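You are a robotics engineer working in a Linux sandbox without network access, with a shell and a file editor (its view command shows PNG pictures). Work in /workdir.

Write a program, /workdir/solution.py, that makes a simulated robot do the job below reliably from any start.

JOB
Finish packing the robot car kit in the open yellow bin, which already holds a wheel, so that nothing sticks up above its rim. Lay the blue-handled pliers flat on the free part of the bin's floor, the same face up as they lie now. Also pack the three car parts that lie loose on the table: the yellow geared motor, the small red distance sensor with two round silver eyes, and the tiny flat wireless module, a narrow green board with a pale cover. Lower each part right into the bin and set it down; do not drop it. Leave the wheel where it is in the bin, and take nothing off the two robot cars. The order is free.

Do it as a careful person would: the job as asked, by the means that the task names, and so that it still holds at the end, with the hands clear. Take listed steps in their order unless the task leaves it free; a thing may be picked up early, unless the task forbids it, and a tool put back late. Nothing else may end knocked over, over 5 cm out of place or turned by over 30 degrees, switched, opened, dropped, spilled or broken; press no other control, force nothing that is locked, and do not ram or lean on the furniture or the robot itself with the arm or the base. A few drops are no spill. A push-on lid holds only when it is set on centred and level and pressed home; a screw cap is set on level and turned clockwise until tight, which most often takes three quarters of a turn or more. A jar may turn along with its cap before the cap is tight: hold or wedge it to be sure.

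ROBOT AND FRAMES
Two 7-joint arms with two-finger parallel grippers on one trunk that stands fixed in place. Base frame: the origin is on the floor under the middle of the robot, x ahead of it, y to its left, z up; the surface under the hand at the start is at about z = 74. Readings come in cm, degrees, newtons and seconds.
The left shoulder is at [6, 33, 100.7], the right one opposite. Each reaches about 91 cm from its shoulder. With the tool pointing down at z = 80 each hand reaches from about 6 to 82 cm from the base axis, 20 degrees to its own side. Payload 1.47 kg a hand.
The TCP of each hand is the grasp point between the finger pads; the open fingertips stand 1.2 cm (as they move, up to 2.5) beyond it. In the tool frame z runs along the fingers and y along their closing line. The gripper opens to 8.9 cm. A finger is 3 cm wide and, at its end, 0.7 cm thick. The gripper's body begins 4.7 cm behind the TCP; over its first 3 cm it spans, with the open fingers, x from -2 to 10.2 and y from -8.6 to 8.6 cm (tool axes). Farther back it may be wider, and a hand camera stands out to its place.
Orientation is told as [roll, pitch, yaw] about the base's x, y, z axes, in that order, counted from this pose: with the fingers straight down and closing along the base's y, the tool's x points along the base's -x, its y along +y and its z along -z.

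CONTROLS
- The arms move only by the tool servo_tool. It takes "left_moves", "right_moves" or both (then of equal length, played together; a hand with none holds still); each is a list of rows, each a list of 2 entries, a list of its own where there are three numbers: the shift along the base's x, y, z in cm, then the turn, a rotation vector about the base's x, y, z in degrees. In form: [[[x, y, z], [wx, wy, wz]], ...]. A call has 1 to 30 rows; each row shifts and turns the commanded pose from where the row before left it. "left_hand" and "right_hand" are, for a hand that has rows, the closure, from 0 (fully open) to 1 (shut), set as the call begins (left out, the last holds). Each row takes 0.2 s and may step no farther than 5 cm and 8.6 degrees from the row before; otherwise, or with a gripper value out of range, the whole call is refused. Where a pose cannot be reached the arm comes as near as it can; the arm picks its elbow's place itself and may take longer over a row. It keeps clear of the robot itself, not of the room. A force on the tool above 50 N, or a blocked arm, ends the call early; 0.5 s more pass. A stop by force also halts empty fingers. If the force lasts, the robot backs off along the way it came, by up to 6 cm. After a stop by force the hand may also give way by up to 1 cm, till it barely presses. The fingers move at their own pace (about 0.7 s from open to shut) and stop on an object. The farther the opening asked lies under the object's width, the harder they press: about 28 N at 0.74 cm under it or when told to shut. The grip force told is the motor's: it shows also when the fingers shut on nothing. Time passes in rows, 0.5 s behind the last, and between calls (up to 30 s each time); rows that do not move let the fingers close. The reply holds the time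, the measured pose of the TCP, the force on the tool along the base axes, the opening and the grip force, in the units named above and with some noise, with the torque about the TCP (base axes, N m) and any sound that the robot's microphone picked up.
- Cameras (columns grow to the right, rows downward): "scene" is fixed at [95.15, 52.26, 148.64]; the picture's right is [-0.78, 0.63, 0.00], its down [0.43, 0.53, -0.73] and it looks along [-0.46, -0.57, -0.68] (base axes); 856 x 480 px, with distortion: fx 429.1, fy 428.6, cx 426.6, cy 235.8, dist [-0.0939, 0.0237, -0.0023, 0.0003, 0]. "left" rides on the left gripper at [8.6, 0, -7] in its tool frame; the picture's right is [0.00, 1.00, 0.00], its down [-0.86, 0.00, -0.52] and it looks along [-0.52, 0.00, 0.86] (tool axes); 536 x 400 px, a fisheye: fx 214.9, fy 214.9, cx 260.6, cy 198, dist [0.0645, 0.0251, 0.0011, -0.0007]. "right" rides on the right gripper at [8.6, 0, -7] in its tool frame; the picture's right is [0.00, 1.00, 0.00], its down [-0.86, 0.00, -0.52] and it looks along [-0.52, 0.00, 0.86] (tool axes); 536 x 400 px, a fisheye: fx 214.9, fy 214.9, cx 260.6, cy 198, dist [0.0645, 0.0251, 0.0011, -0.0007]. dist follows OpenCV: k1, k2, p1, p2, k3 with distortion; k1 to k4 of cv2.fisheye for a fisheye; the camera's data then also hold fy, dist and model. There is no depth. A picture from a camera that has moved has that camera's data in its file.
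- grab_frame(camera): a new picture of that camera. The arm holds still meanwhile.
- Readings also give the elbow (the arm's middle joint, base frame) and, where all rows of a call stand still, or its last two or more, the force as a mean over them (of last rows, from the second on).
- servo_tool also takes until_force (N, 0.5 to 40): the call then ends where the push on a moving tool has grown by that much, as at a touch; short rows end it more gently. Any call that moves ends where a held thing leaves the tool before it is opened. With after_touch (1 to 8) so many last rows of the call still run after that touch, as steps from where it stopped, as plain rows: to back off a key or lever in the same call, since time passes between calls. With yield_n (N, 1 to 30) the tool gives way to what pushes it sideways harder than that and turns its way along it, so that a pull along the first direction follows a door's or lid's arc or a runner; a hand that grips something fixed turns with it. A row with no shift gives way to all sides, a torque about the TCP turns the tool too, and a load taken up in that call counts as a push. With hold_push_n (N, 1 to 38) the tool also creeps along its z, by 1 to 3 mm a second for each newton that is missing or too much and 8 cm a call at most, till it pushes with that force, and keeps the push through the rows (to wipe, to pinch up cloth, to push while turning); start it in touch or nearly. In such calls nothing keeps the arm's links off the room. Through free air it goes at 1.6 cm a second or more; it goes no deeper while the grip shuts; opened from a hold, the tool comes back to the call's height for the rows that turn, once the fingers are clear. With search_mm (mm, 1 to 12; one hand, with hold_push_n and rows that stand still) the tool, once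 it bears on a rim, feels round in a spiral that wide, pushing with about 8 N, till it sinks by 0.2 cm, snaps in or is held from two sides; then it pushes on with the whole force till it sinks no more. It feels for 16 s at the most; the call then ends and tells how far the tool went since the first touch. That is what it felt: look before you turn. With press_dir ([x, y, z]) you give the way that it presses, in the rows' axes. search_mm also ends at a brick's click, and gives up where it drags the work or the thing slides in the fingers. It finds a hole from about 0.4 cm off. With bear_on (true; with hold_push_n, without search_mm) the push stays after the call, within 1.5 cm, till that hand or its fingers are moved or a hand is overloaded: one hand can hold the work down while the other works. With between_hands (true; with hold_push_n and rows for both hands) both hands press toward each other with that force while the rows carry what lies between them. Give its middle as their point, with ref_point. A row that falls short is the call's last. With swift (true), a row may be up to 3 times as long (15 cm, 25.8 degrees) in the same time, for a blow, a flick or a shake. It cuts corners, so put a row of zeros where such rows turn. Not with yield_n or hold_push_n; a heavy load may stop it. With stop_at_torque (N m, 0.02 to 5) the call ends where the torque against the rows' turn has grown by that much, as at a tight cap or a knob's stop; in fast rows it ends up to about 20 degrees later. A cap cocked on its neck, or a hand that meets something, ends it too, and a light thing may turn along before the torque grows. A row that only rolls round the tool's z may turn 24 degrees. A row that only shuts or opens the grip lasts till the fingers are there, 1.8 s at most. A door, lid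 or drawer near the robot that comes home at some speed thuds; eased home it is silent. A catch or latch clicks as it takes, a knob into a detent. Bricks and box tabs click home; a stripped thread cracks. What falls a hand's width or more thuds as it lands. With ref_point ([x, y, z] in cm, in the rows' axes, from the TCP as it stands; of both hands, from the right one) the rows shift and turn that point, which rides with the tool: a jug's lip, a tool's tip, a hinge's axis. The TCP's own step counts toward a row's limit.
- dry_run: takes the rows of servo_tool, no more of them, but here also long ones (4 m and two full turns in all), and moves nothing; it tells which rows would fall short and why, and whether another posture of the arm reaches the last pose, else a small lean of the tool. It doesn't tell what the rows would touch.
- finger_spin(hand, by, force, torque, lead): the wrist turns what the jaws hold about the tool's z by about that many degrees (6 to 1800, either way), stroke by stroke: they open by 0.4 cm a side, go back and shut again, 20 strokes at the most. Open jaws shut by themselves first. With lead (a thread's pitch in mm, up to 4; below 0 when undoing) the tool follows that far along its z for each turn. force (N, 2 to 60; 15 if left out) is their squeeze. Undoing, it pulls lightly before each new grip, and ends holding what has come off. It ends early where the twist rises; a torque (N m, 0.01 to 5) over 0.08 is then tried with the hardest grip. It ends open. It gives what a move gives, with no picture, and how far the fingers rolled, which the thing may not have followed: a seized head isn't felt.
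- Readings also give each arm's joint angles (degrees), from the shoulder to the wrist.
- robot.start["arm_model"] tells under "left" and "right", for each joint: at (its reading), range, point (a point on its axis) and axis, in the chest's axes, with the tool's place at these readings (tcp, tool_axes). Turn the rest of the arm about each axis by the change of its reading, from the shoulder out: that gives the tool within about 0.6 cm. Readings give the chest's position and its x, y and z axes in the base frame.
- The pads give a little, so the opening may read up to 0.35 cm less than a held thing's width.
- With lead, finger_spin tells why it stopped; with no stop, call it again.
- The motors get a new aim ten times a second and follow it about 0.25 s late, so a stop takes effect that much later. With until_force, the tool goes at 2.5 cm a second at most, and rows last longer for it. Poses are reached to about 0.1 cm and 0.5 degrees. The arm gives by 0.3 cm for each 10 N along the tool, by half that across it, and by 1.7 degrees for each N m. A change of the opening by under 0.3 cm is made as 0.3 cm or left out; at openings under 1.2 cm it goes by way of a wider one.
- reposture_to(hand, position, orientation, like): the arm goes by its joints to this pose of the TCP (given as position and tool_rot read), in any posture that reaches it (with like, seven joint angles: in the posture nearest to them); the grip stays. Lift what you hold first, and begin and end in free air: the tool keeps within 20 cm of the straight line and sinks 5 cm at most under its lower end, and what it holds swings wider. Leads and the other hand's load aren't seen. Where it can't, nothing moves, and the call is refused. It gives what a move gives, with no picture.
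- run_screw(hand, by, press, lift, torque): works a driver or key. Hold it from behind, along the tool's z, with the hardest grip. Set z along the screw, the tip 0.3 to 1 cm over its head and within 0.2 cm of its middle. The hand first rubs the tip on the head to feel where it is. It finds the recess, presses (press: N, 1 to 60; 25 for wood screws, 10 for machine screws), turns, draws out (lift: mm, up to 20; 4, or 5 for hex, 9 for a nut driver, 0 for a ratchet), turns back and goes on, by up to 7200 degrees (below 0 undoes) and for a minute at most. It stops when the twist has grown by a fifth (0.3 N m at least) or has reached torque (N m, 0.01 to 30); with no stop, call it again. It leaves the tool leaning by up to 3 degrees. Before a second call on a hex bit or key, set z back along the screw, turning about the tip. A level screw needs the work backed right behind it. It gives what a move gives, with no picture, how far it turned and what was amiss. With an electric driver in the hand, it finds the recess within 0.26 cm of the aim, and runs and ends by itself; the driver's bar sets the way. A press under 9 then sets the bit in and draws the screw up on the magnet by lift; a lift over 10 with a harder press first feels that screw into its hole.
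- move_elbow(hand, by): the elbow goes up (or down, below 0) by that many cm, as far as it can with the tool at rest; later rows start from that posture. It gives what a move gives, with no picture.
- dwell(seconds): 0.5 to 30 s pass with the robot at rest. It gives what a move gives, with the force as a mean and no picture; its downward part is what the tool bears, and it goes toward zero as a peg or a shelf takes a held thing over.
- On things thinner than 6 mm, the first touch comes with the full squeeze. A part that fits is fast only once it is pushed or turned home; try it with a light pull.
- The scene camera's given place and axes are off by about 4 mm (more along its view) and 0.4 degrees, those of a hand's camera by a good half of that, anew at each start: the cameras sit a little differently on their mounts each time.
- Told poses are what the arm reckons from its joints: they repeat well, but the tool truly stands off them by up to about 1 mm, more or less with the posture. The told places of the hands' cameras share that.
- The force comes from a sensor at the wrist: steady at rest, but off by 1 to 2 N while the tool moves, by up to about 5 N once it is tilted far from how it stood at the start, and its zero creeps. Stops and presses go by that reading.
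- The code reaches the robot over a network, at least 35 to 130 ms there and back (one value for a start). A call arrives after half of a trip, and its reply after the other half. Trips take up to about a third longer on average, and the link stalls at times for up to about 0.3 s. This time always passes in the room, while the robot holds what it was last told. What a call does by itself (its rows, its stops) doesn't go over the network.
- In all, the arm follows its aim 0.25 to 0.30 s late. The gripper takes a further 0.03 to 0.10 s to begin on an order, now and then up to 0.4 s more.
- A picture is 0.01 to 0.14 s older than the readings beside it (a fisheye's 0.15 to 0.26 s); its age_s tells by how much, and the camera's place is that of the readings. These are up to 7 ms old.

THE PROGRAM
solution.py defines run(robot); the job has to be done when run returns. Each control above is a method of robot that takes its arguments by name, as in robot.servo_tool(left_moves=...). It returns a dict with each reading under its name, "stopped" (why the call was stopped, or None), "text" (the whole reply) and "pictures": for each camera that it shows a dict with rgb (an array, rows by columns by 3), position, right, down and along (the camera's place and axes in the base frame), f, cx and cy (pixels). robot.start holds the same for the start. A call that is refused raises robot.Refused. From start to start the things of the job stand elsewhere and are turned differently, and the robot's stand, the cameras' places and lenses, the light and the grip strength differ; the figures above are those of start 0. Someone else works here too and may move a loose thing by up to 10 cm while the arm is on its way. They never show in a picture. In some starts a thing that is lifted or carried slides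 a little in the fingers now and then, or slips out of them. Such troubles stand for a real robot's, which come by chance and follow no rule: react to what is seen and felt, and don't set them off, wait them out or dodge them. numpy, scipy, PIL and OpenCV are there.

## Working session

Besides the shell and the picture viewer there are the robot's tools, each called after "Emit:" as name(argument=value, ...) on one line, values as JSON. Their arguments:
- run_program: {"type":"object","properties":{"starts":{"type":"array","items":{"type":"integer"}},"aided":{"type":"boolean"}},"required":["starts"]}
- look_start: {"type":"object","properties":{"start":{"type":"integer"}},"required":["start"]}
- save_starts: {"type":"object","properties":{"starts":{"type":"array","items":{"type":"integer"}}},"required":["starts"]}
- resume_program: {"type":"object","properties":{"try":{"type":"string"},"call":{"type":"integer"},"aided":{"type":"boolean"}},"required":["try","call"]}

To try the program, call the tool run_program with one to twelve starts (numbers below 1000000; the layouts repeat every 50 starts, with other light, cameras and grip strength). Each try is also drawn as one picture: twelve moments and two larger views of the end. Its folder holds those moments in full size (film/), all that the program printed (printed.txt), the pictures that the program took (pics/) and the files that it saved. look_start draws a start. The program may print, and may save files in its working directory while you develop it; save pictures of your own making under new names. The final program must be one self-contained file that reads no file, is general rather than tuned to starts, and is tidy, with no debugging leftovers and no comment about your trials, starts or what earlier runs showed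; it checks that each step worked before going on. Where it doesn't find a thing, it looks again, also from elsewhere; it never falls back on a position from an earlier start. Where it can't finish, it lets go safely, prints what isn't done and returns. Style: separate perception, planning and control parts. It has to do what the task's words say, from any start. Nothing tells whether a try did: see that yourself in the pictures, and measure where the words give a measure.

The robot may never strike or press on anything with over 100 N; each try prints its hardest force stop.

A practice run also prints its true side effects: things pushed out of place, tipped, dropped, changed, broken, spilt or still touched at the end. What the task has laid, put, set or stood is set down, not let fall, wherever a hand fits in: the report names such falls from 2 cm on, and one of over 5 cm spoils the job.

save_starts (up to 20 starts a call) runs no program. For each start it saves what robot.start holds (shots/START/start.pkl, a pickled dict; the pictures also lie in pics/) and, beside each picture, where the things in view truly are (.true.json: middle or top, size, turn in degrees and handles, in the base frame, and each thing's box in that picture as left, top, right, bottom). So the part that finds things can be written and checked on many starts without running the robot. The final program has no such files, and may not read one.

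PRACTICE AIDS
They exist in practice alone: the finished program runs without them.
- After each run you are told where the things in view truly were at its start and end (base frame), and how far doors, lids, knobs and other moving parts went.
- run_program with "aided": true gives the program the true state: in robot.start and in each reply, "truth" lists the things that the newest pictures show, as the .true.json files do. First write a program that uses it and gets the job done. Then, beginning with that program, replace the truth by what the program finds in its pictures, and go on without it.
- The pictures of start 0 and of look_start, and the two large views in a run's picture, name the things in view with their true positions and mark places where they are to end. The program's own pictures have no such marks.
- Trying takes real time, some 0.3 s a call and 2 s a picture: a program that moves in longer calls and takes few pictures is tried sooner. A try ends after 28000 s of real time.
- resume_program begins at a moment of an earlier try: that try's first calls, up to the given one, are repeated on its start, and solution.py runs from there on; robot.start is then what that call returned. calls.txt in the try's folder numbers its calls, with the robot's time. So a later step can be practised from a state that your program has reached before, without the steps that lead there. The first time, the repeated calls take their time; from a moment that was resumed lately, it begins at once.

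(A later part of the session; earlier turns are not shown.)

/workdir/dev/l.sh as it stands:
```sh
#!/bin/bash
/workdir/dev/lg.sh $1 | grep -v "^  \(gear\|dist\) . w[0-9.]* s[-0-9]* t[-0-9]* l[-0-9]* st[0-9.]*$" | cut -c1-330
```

Emit:
run_program(starts=[34,35,36,37,38,39])

```text
start 34: the program ran to its end; ended at 338 s after 142 calls; force stops 0; side effects: none; picture: runs/037_start34/film.png
truly, at the start (base frame, cm): pliers middle [59.5, 12.2, 74.8], turned -78.0 degrees; parts bin top [41.0, 15.0, 74.4], turned 0.0 degrees; wireless module middle [70.5, 45.7, 74.3], turned 134.0 degrees; parts bin middle [41.0, 15.0, 80.2], turned 0.0 degrees; geared motor middle [30.2, -22.4, 75.1], turned -5.0 degrees; distance sensor middle [73.1, 8.3, 74.9], turned 98.0 degrees; spare wheel middle [44.4, 20.5, 75.6], turned -90.0 degrees; empty tape core middle [58.5, -10.5, 74.9], turned -90.0 degrees
truly, at the end (base frame, cm): pliers middle [37.4, 13.5, 75.2], turned -85.0 degrees; parts bin top [41.0, 15.0, 74.4], turned 0.0 degrees; wireless module middle [44.0, 6.5, 74.7], turned 67.0 degrees; parts bin middle [41.0, 15.0, 80.2], turned 0.0 degrees; geared motor middle [44.4, 13.8, 75.5], turned 137.0 degrees; distance sensor middle [42.8, 7.0, 75.5], turned 59.0 degrees; sponge middle [48.5, -59.0, 75.6]
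truly, parts that move: tester plunger slides from 0 (shut) to 8 (open) mm: -0 at the start, -0 to -0 on the way, -0 at the end; test wheel turns from 0 (shut) to 360 (open) degrees: -0 at the start, -0 to -0 on the way, -0 at the end; voltage dial turns from 0 (shut) to 270 (open) degrees: 0 at the start, 0 to 0 on the way, 0 at the end; supply switch turns from -12 (shut) to 12 (open) degrees: -12 at the start, -12 to -12 on the way, -12 at the end; drive wheel turns from 0 (shut) to 360 (open) degrees: -0 at the start, -0 to -0 on the way, -0 at the end; upload button slides from 0 (shut) to 1 (open) mm: -0 at the start, -0 to -0 on the way, -0 at the end

start 35: the program ran to its end; ended at 597 s after 239 calls; force stops 0; side effects: none; picture: runs/037_start35/film.png
truly, at the start (base frame, cm): pliers middle [65.6, 8.6, 74.8], turned 105.0 degrees; parts bin top [51.0, 10.0, 74.4], turned 0.0 degrees; wireless module middle [81.0, 38.2, 74.3], turned -49.0 degrees; parts bin middle [51.0, 10.0, 80.2], turned 0.0 degrees; geared motor middle [62.1, -22.3, 75.1], turned -124.0 degrees; distance sensor middle [90.0, 17.0, 74.9], turned 89.0 degrees; spare wheel middle [54.4, 15.5, 75.6], turned -90.0 degrees; marker pen middle [68.0, 26.0, 74.9], turned -70.0 degrees
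truly, at the end (base frame, cm): pliers middle [48.9, 9.0, 75.2], turned 84.0 degrees; parts bin top [51.0, 10.0, 74.4], turned 0.0 degrees; wireless module middle [51.8, 2.1, 74.7], turned -56.0 degrees; parts bin middle [51.0, 10.0, 80.2], turned 0.0 degrees; geared motor middle [54.2, 9.4, 75.5], turned 90.0 degrees; distance sensor middle [54.1, 3.3, 75.4], turned 65.0 degrees
truly, parts that move: kitchen scale tare button slides from 0 (shut) to 2 (open) mm: -0 at the start, -0 to -0 on the way, -0 at the end; tester plunger slides from 0 (shut) to 8 (open) mm: -0 at the start, -0 to -0 on the way, -0 at the end; test wheel turns from 0 (shut) to 360 (open) degrees: -0 at the start, -0 to -0 on the way, -0 at the end; voltage dial turns from 0 (shut) to 270 (open) degrees: 0 at the start, 0 to 0 on the way, 0 at the end; upload button slides from 0 (shut) to 1 (open) mm: -0 at the start, -0 to -0 on the way, -0 at the end; drive wheel turns from 0 (shut) to 360 (open) degrees: -0 at the start, -0 to -0 on the way, -0 at the end

start 36: the program ran to its end; ended at 386 s after 159 calls; force stops 0; side effects: none; picture: runs/037_start36/film.png
truly, at the start (base frame, cm): pliers middle [57.6, 9.2, 74.8], turned 139.0 degrees; parts bin top [41.0, 15.0, 74.4], turned 0.0 degrees; wireless module middle [78.1, 3.8, 74.3], turned -153.0 degrees; parts bin middle [41.0, 15.0, 80.2], turned 0.0 degrees; geared motor middle [46.0, -4.9, 75.1], turned -9.0 degrees; distance sensor middle [74.5, 13.8, 74.9], turned 165.0 degrees; spare wheel middle [44.4, 20.5, 75.6], turned -90.0 degrees; marker pen middle [58.0, 31.0, 74.9], turned -70.0 degrees; empty tape core middle [58.5, -10.5, 74.9], turned -90.0 degrees; tester plunger middle [62.5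, -17.3, 75.9], slid to -0.0 (shut 0.0, open 0.8); insulating tape middle [64.0, -4.0, 74.9], turned -90.0 degrees; cross screwdriver middle [57.5, 48.0, 75.5], turned -78.0 degrees; battery tester middle [62.5, -21.5, 75.3], turned -90.0 degrees
truly, at the end (base frame, cm): pliers middle [39.1, 13.8, 75.2], turned 86.0 degrees; parts bin top [41.1, 15.2, 74.4], turned 0.0 degrees; wireless module middle [44.3, 7.0, 74.7], turned 157.0 degrees; parts bin middle [41.1, 15.2, 80.2], turned 0.0 degrees; geared motor middle [44.5, 14.9, 75.5], turned 89.0 degrees; distance sensor middle [44.6, 10.9, 75.3], turned 176.0 degrees; sponge middle [48.5, -59.0, 75.6]
truly, parts that move: tester plunger slides from 0 (shut) to 8 (open) mm: -0 at the start, -0 to -0 on the way, -0 at the end; test wheel turns from 0 (shut) to 360 (open) degrees: -0 at the start, -0 to -0 on the way, -0 at the end; voltage dial turns from 0 (shut) to 270 (open) degrees: 0 at the start, 0 to 0 on the way, 0 at the end; supply switch turns from -12 (shut) to 12 (open) degrees: -12 at the start, -12 to -12 on the way, -12 at the end; station switch turns from -12 (shut) to 12 (open) degrees: -12 at the start, -12 to -12 on the way, -12 at the end; drive wheel turns from 0 (shut) to 360 (open) degrees: -0 at the start, -0 to -0 on the way, -0 at the end; caster wheel turns from 0 (shut) to 360 (open) degrees: -0 at the start, -0 to -0 on the way, -0 at the end

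start 37: the program ran to its end; ended at 526 s after 246 calls; force stops 0; side effects: none; picture: runs/037_start37/film.png
truly, at the start (base frame, cm): pliers middle [55.9, 9.6, 74.8], turned -85.0 degrees; parts bin top [31.0, -5.0, 74.4], turned 0.0 degrees; wireless module middle [84.8, 4.0, 74.3], turned 28.0 degrees; parts bin middle [31.0, -5.0, 80.2], turned 0.0 degrees; geared motor middle [45.8, -22.5, 75.1], turned -58.0 degrees; distance sensor middle [64.9, -23.4, 74.9], turned 157.0 degrees; spare wheel middle [34.4, 0.5, 75.6], turned -90.0 degrees; marker pen middle [48.0, 11.0, 74.9], turned -70.0 degrees; empty tape core middle [48.5, -30.5, 74.9], turned -90.0 degrees; cross screwdriver middle [47.5, 28.0, 75.5], turned -78.0 degrees; insulating tape middle [54.0, -24.0, 74.9], turned -90.0 degrees
truly, at the end (base frame, cm): pliers middle [27.1, -6.7, 75.2], turned -85.0 degrees; parts bin top [31.0, -5.0, 74.4], turned 0.0 degrees; wireless module middle [84.8, 4.0, 74.3], turned 28.0 degrees; parts bin middle [31.0, -5.0, 80.2], turned 0.0 degrees; geared motor middle [33.9, -5.8, 75.5], turned -90.0 degrees; distance sensor middle [33.6, -9.3, 75.3], turned -2.0 degrees; kitchen scale middle [36.0, 59.0, 74.9], turned -90.0 degrees; rechargeable battery middle [50.5, -54.6, 75.1], turned 0.0 degrees; tester plunger middle [52.5, -37.3, 75.9], slid to -0.0 (shut 0.0, open 0.8); cross screwdriver middle [47.5, 28.0, 75.5], turned -78.0 degrees; battery tester middle [52.5, -41.5, 75.3], turned -90.0 degrees; empty tape core middle [48.5, -30.5, 74.9], turned -90.0 degrees; grey recycling tray middle [52.5, 44.0, 75.1], turned -90.0 degrees; rechargeable battery middle [51.1, -57.3, 75.1], turned 0.0 degrees; rechargeable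 battery middle [50.5, -60.0, 75.1], turned 0.0 degrees; blue battery tray middle [50.5, -60.0, 75.1], turned -90.0 degrees
truly, parts that move: tester plunger slides from 0 (shut) to 8 (open) mm: -0 at the start, -0 to -0 on the way, -0 at the end; kitchen scale tare button slides from 0 (shut) to 2 (open) mm: -0 at the start, -0 to -0 on the way, -0 at the end; test wheel turns from 0 (shut) to 360 (open) degrees: -0 at the start, -0 to -0 on the way, -0 at the end; upload button slides from 0 (shut) to 1 (open) mm: -0 at the start, -0 to -0 on the way, -0 at the end; caster fork turns from 0 (shut) to 360 (open) degrees: -0.3 at the start, -0.3 to -0.3 on the way, -0.3 at the end; caster wheel turns from 0 (shut) to 360 (open) degrees: 2.8 at the start, 2.8 to 2.8 on the way, 2.8 at the end; drive wheel turns from 0 (shut) to 360 (open) degrees: -0 at the start, -0 to -0 on the way, -0 at the end

start 38: the program ran to its end; ended at 496 s after 200 calls; force stops 0; side effects: none; picture: runs/037_start38/film.png
truly, at the start (base frame, cm): pliers middle [56.4, 8.3, 74.8], turned 86.0 degrees; parts bin top [41.0, 15.0, 74.4], turned 0.0 degrees; wireless module middle [76.3, 9.1, 74.3], turned -61.0 degrees; parts bin middle [41.0, 15.0, 80.2], turned 0.0 degrees; geared motor middle [36.2, -1.5, 75.1], turned -55.0 degrees; distance sensor middle [72.8, -4.4, 74.9], turned -107.0 degrees; spare wheel middle [44.4, 20.5, 75.6], turned -90.0 degrees; marker pen middle [58.0, 31.0, 74.9], turned -70.0 degrees; empty tape core middle [58.5, -10.5, 74.9], turned -90.0 degrees; tester plunger middle [62.5, -17.3, 75.9], slid to -0.0 (shut 0.0, open 0.8); battery tester middle [62.5, -21.5, 75.3], turned -90.0 degrees; insulating tape middle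 [64.0, -4.0, 74.9], turned -90.0 degrees
truly, at the end (base frame, cm): pliers middle [39.0, 14.2, 75.2], turned 84.0 degrees; parts bin top [41.0, 15.0, 74.4], turned 0.0 degrees; wireless module middle [44.7, 6.6, 74.7], turned -26.0 degrees; parts bin middle [41.0, 15.0, 80.2], turned 0.0 degrees; geared motor middle [44.2, 14.5, 75.5], turned -90.0 degrees; distance sensor middle [44.3, 10.4, 75.3], turned 176.0 degrees; sponge middle [48.5, -59.0, 75.6]
truly, parts that move: tester plunger slides from 0 (shut) to 8 (open) mm: -0 at the start, -0 to -0 on the way, -0 at the end; test wheel turns from 0 (shut) to 360 (open) degrees: -0 at the start, -0 to -0 on the way, -0 at the end; voltage dial turns from 0 (shut) to 270 (open) degrees: 0 at the start, 0 to 0 on the way, 0 at the end; supply switch turns from -12 (shut) to 12 (open) degrees: -12 at the start, -12 to -12 on the way, -12 at the end; caster fork turns from 0 (shut) to 360 (open) degrees: 0 at the start, 0 to 0 on the way, 0 at the end; drive wheel turns from 0 (shut) to 360 (open) degrees: -0 at the start, -0 to -0 on the way, -0 at the end

start 39: the program ran to its end; ended at 346 s after 143 calls; force stops 0; side effects: none; picture: runs/037_start39/film.png
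truly, at the start (base frame, cm): pliers middle [60.1, 4.7, 74.8], turned -88.0 degrees; parts bin top [41.0, 10.0, 74.4], turned 0.0 degrees; wireless module middle [72.2, 24.7, 74.3], turned 51.0 degrees; parts bin middle [41.0, 10.0, 80.2], turned 0.0 degrees; geared motor middle [50.1, -18.0, 75.1], turned -25.0 degrees; distance sensor middle [74.7, 8.9, 74.9], turned -113.0 degrees; spare wheel middle [44.4, 15.5, 75.6], turned -90.0 degrees; marker pen middle [58.0, 26.0, 74.9], turned -70.0 degrees; cross screwdriver middle [57.5, 43.0, 75.5], turned -78.0 degrees; empty tape core middle [58.5, -15.5, 74.9], turned -90.0 degrees
truly, at the end (base frame, cm): pliers middle [37.0, 8.3, 75.2], turned -85.0 degrees; parts bin top [41.0, 10.0, 74.4], turned 0.0 degrees; wireless module middle [44.3, 1.8, 74.7], turned -159.0 degrees; parts bin middle [41.0, 10.0, 80.2], turned 0.0 degrees; geared motor middle [44.3, 9.4, 75.5], turned 90.0 degrees; distance sensor middle [42.6, 5.8, 75.3], turned -63.0 degrees; sponge middle [48.5, -64.0, 75.6]
truly, parts that move: kitchen scale tare button slides from 0 (shut) to 2 (open) mm: -0 at the start, -0 to -0 on the way, -0 at the end; tester plunger slides from 0 (shut) to 8 (open) mm: -0 at the start, -0 to -0 on the way, -0 at the end; test wheel turns from 0 (shut) to 360 (open) degrees: -0 at the start, -0 to -0 on the way, -0 at the end; voltage dial turns from 0 (shut) to 270 (open) degrees: 0 at the start, 0 to 0 on the way, 0 at the end; supply switch turns from -12 (shut) to 12 (open) degrees: -12 at the start, -12 to -12 on the way, -12 at the end; upload button slides from 0 (shut) to 1 (open) mm: -0 at the start, -0 to -0 on the way, -0 at the end; caster fork turns from 0 (shut) to 360 (open) degrees: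 -0.3 at the start, -0.3 to -0.3 on the way, -0.3 at the end; drive wheel turns from 0 (shut) to 360 (open) degrees: -0 at the start, -0 to -0 on the way, -0 at the end
```

```bash
cd /workdir; dev/l.sh 037; cat runs/037_start37/printed.txt; cut -c1-220 runs/037_start37/log.txt | head -80
```

```text
== 037_start34 [338|142]
  wire l w1.6 s0 t-20 l0 st0.57 c#12:0.86 low-0.24 ok:True
  plie l w1.44 s0 t10 l0 st0.08 c#15:0.93 low-0.07 ok:True
  gear r w1.83 s0 t20 l0 st0.32 c#18:0.80 low-0.05 ok:True
  dist l w1.6 s0 t10 l0 st0.08 c#21:0.81 low-0.13 ok:True !! Everything is packed.
== 037_start35 [597|239]
  wire l w1.6 s42 t20 l0 st3.46 c#24:0.91 <the fingers closed to 0.0 cm in pinch @85> search #25-27 0.79 [81.61 38.2 ]
  wire l w1.6 s0 t-20 l0 st2.18 c#34:0.72 low-0.08 ok:True
  plie l w1.44 s0 t10 l0 st0.08 c#37:0.91 low-0.05 ok:True
  gear r w1.83 s0 t0 l0 st0.16 c#40:0.80 low-0.00 ok:True
  dist l w4.5 s0 t48 l0 st2.43 c#49:0.84 low0.10 ok:True !! Everything is packed.
== 037_start36 [386|159]
  wire r w1.6 s0 t30 l0 st1.32 c#18:0.87 low-0.08 ok:True
  plie r w1.44 s0 t10 l0 st0.08 c#21:0.84 low-0.02 ok:True
  gear r w1.83 s0 t0 l0 st0.17 c#24:0.80 low-0.03 ok:True
  dist l w1.6 s0 t10 l-10 st0.41 c#27:0.87 low-0.33 ok:True !! Everything is packed.
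== 037_start37 [526|246]
  dist r w1.6 s0 t-10 l0 st0.43 search #12-31 0.72 [84.96  3.72] <there is no room for the hand at it in  @144>
  plie l w1.44 s0 t10 l0 st0.08 c#39:0.93 low-0.06 ok:True
  gear r w1.83 s0 t0 l0 st0.44 c#42:0.79 <the fingers closed to 0.0 cm in pinch @182> search #43-45 0.68 [ 36.6  -21.82]
  gear r w1.83 s0 t10 l-20 st1.03 c#46:0.78 low0.15 ok:True
  dist r w1.6 s0 t-10 l0 st0.43 c#49:0.78 low-0.39 ok:True
== 037_start38 [496|200]
  wire l w1.6 s0 t20 l0 st0.35 c#18:0.89 <the fingers closed to 0.0 cm in pinch @67> search #19-21 0.83 [76.91  1.02]
  wire l w1.6 s15 t30 l0 st2.40 c#28:0.88 low-0.05 ok:True
  plie l w1.44 s0 t10 l0 st0.17 c#31:0.93 low-0.08 ok:True
  gear l w1.83 s0 t10 l-20 st1.03 c#34:0.78 low-0.06 ok:True
  dist r w1.6 s0 t10 l0 st0.47 c#37:0.86 low-0.11 ok:True !! Everything is packed.
== 037_start39 [346|143]
  wire l w1.6 s0 t10 l0 st0.08 c#12:0.88 low-0.20 ok:True
  plie l w1.44 s0 t10 l0 st0.08 c#15:0.92 low-0.05 ok:True
  gear r w1.83 s0 t0 l0 st0.14 c#18:0.78 low-0.01 ok:True
  dist l w1.6 s0 t0 l-10 st0.33 c#21:0.80 low-0.05 ok:True !! Everything is packed.
[ 44|38] survey [30.92 -5.04] 0.0  wheel [3.5 5.5] wire - | plie 0.91 [56.75  9.75] | gear 0.75 [ 45.81 -22.19] | dist 0.89 [ 64.79 -23.22]
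[ 44|38] plan geared right site [0.5  0.   1.83] flip -1 skew 0 tilt 0 lean 0 play 1.0 strain 0.45 cost 1.22 lvl 0.4 -> [ 2.5  -0.75] [180.   0.  -5.]
[ 44|38] plan distan right site [0.  0.  1.6] flip 1 skew 0 tilt -10 lean 0 play 1.0 strain 0.43 cost 1.48 lvl 0.4 -> [ 2.75 -4.  ] [180.   0.   5.]
[186|117] search #12-31 0.72 [84.96  3.72]
[258|144]   setback there is no room for the hand at it in 
[258|144] !! wireless module: there is no room for the hand at it
[258|144] plan pliers left site [-2.    1.92  1.44] flip 1 skew 0 tilt 10 lean 0 play 0.6 strain 0.08 cost 1.49 lvl 0.4 -> [-1.    0.75] [90. 10. 10.]
[297|151] close_in #39 0.93 
[311|157] pinch w 1.52 held [2.03 1.72 2.39]
[317|158] carry w 1.52 q [ 32.  -3.  20. 130.  19.  53. -52.] elbow z 130
[318|160]   held #40 w 1.52 
[318|160] measure_bin [30.95 -4.99] -0.3 
[332|164] lower True early -0.06 at [-1.    0.75  3.38] [90. 10. 10.] F [ 0.2  0.  -1.7] w 1.52
[343|171] confirm #41 True  at [-3.08 -1.9   1.2 ] bin [30.95 -4.99] -0.3 
[343|171] plan geared right site [0.5  0.   1.83] flip -1 skew 0 tilt 0 lean 0 play 1.0 strain 0.44 cost 1.42 lvl 0.4 -> [ 2.75 -0.75] [180.   0.  -5.]
[368|177] close_in #42 0.79 
[379|182]   setback the fingers closed to 0.0 cm in pinch
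[383|184] !! geared motor: the fingers closed to 0.0 cm
[398|195] search #43-45 0.68 [ 36.6  -21.82]
[398|195] plan geared right site [0.5  0.   1.83] flip 1 skew 0 tilt 10 lean -20 play 1.0 strain 1.03 cost 1.83 lvl 0.4 -> [ 3.25 -0.75] [180.  10.  -5.]
[418|200] close_in #46 0.78 
[431|206] pinch w 2.05 held [-0.82 -0.    2.5 ]
[434|207] carry w 2.05 q [  3. -26.  42. 146.  19.  44.  30.] elbow z 129
[435|209]   held #47 w 2.05 
[435|209] measure_bin [30.98 -4.84] 0.3 
[451|213] lower True early 0.15 at [ 3.25 -1.    4.17] [-180.   10.   -5.] F [0.3 0.6 0.3] w 2.01
[462|220] confirm #48 True  at [ 2.79 -0.68  1.5 ] bin [30.98 -4.84] 0.3 
[462|220] plan distan right site [0.  0.  1.6] flip 1 skew 0 tilt -10 lean 0 play 1.0 strain 0.43 cost 1.61 lvl 0.4 -> [ 2.75 -4.25] [180.   0.   5.]
[476|225] close_in #49 0.78 
[489|231] pinch w 1.49 held [0.18 0.   1.99]
[495|232] carry w 1.49 q [ 24. -15.  18. 139.   1.  59.  40.] elbow z 130
[496|234]   held #50 w 1.49 
[496|234] measure_bin [30.91 -4.85] 0.6 
[513|238] lower True early -0.39 at [ 2.75 -4.25  3.85] [-179.    0.    5.] F [0.1 1.1 0.3] w 1.43
[523|245] confirm #51 True  at [ 2.61 -4.43  1.3 ] bin [30.91 -4.85] 0.6 
[526|246] !! Not done: wireless module
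```

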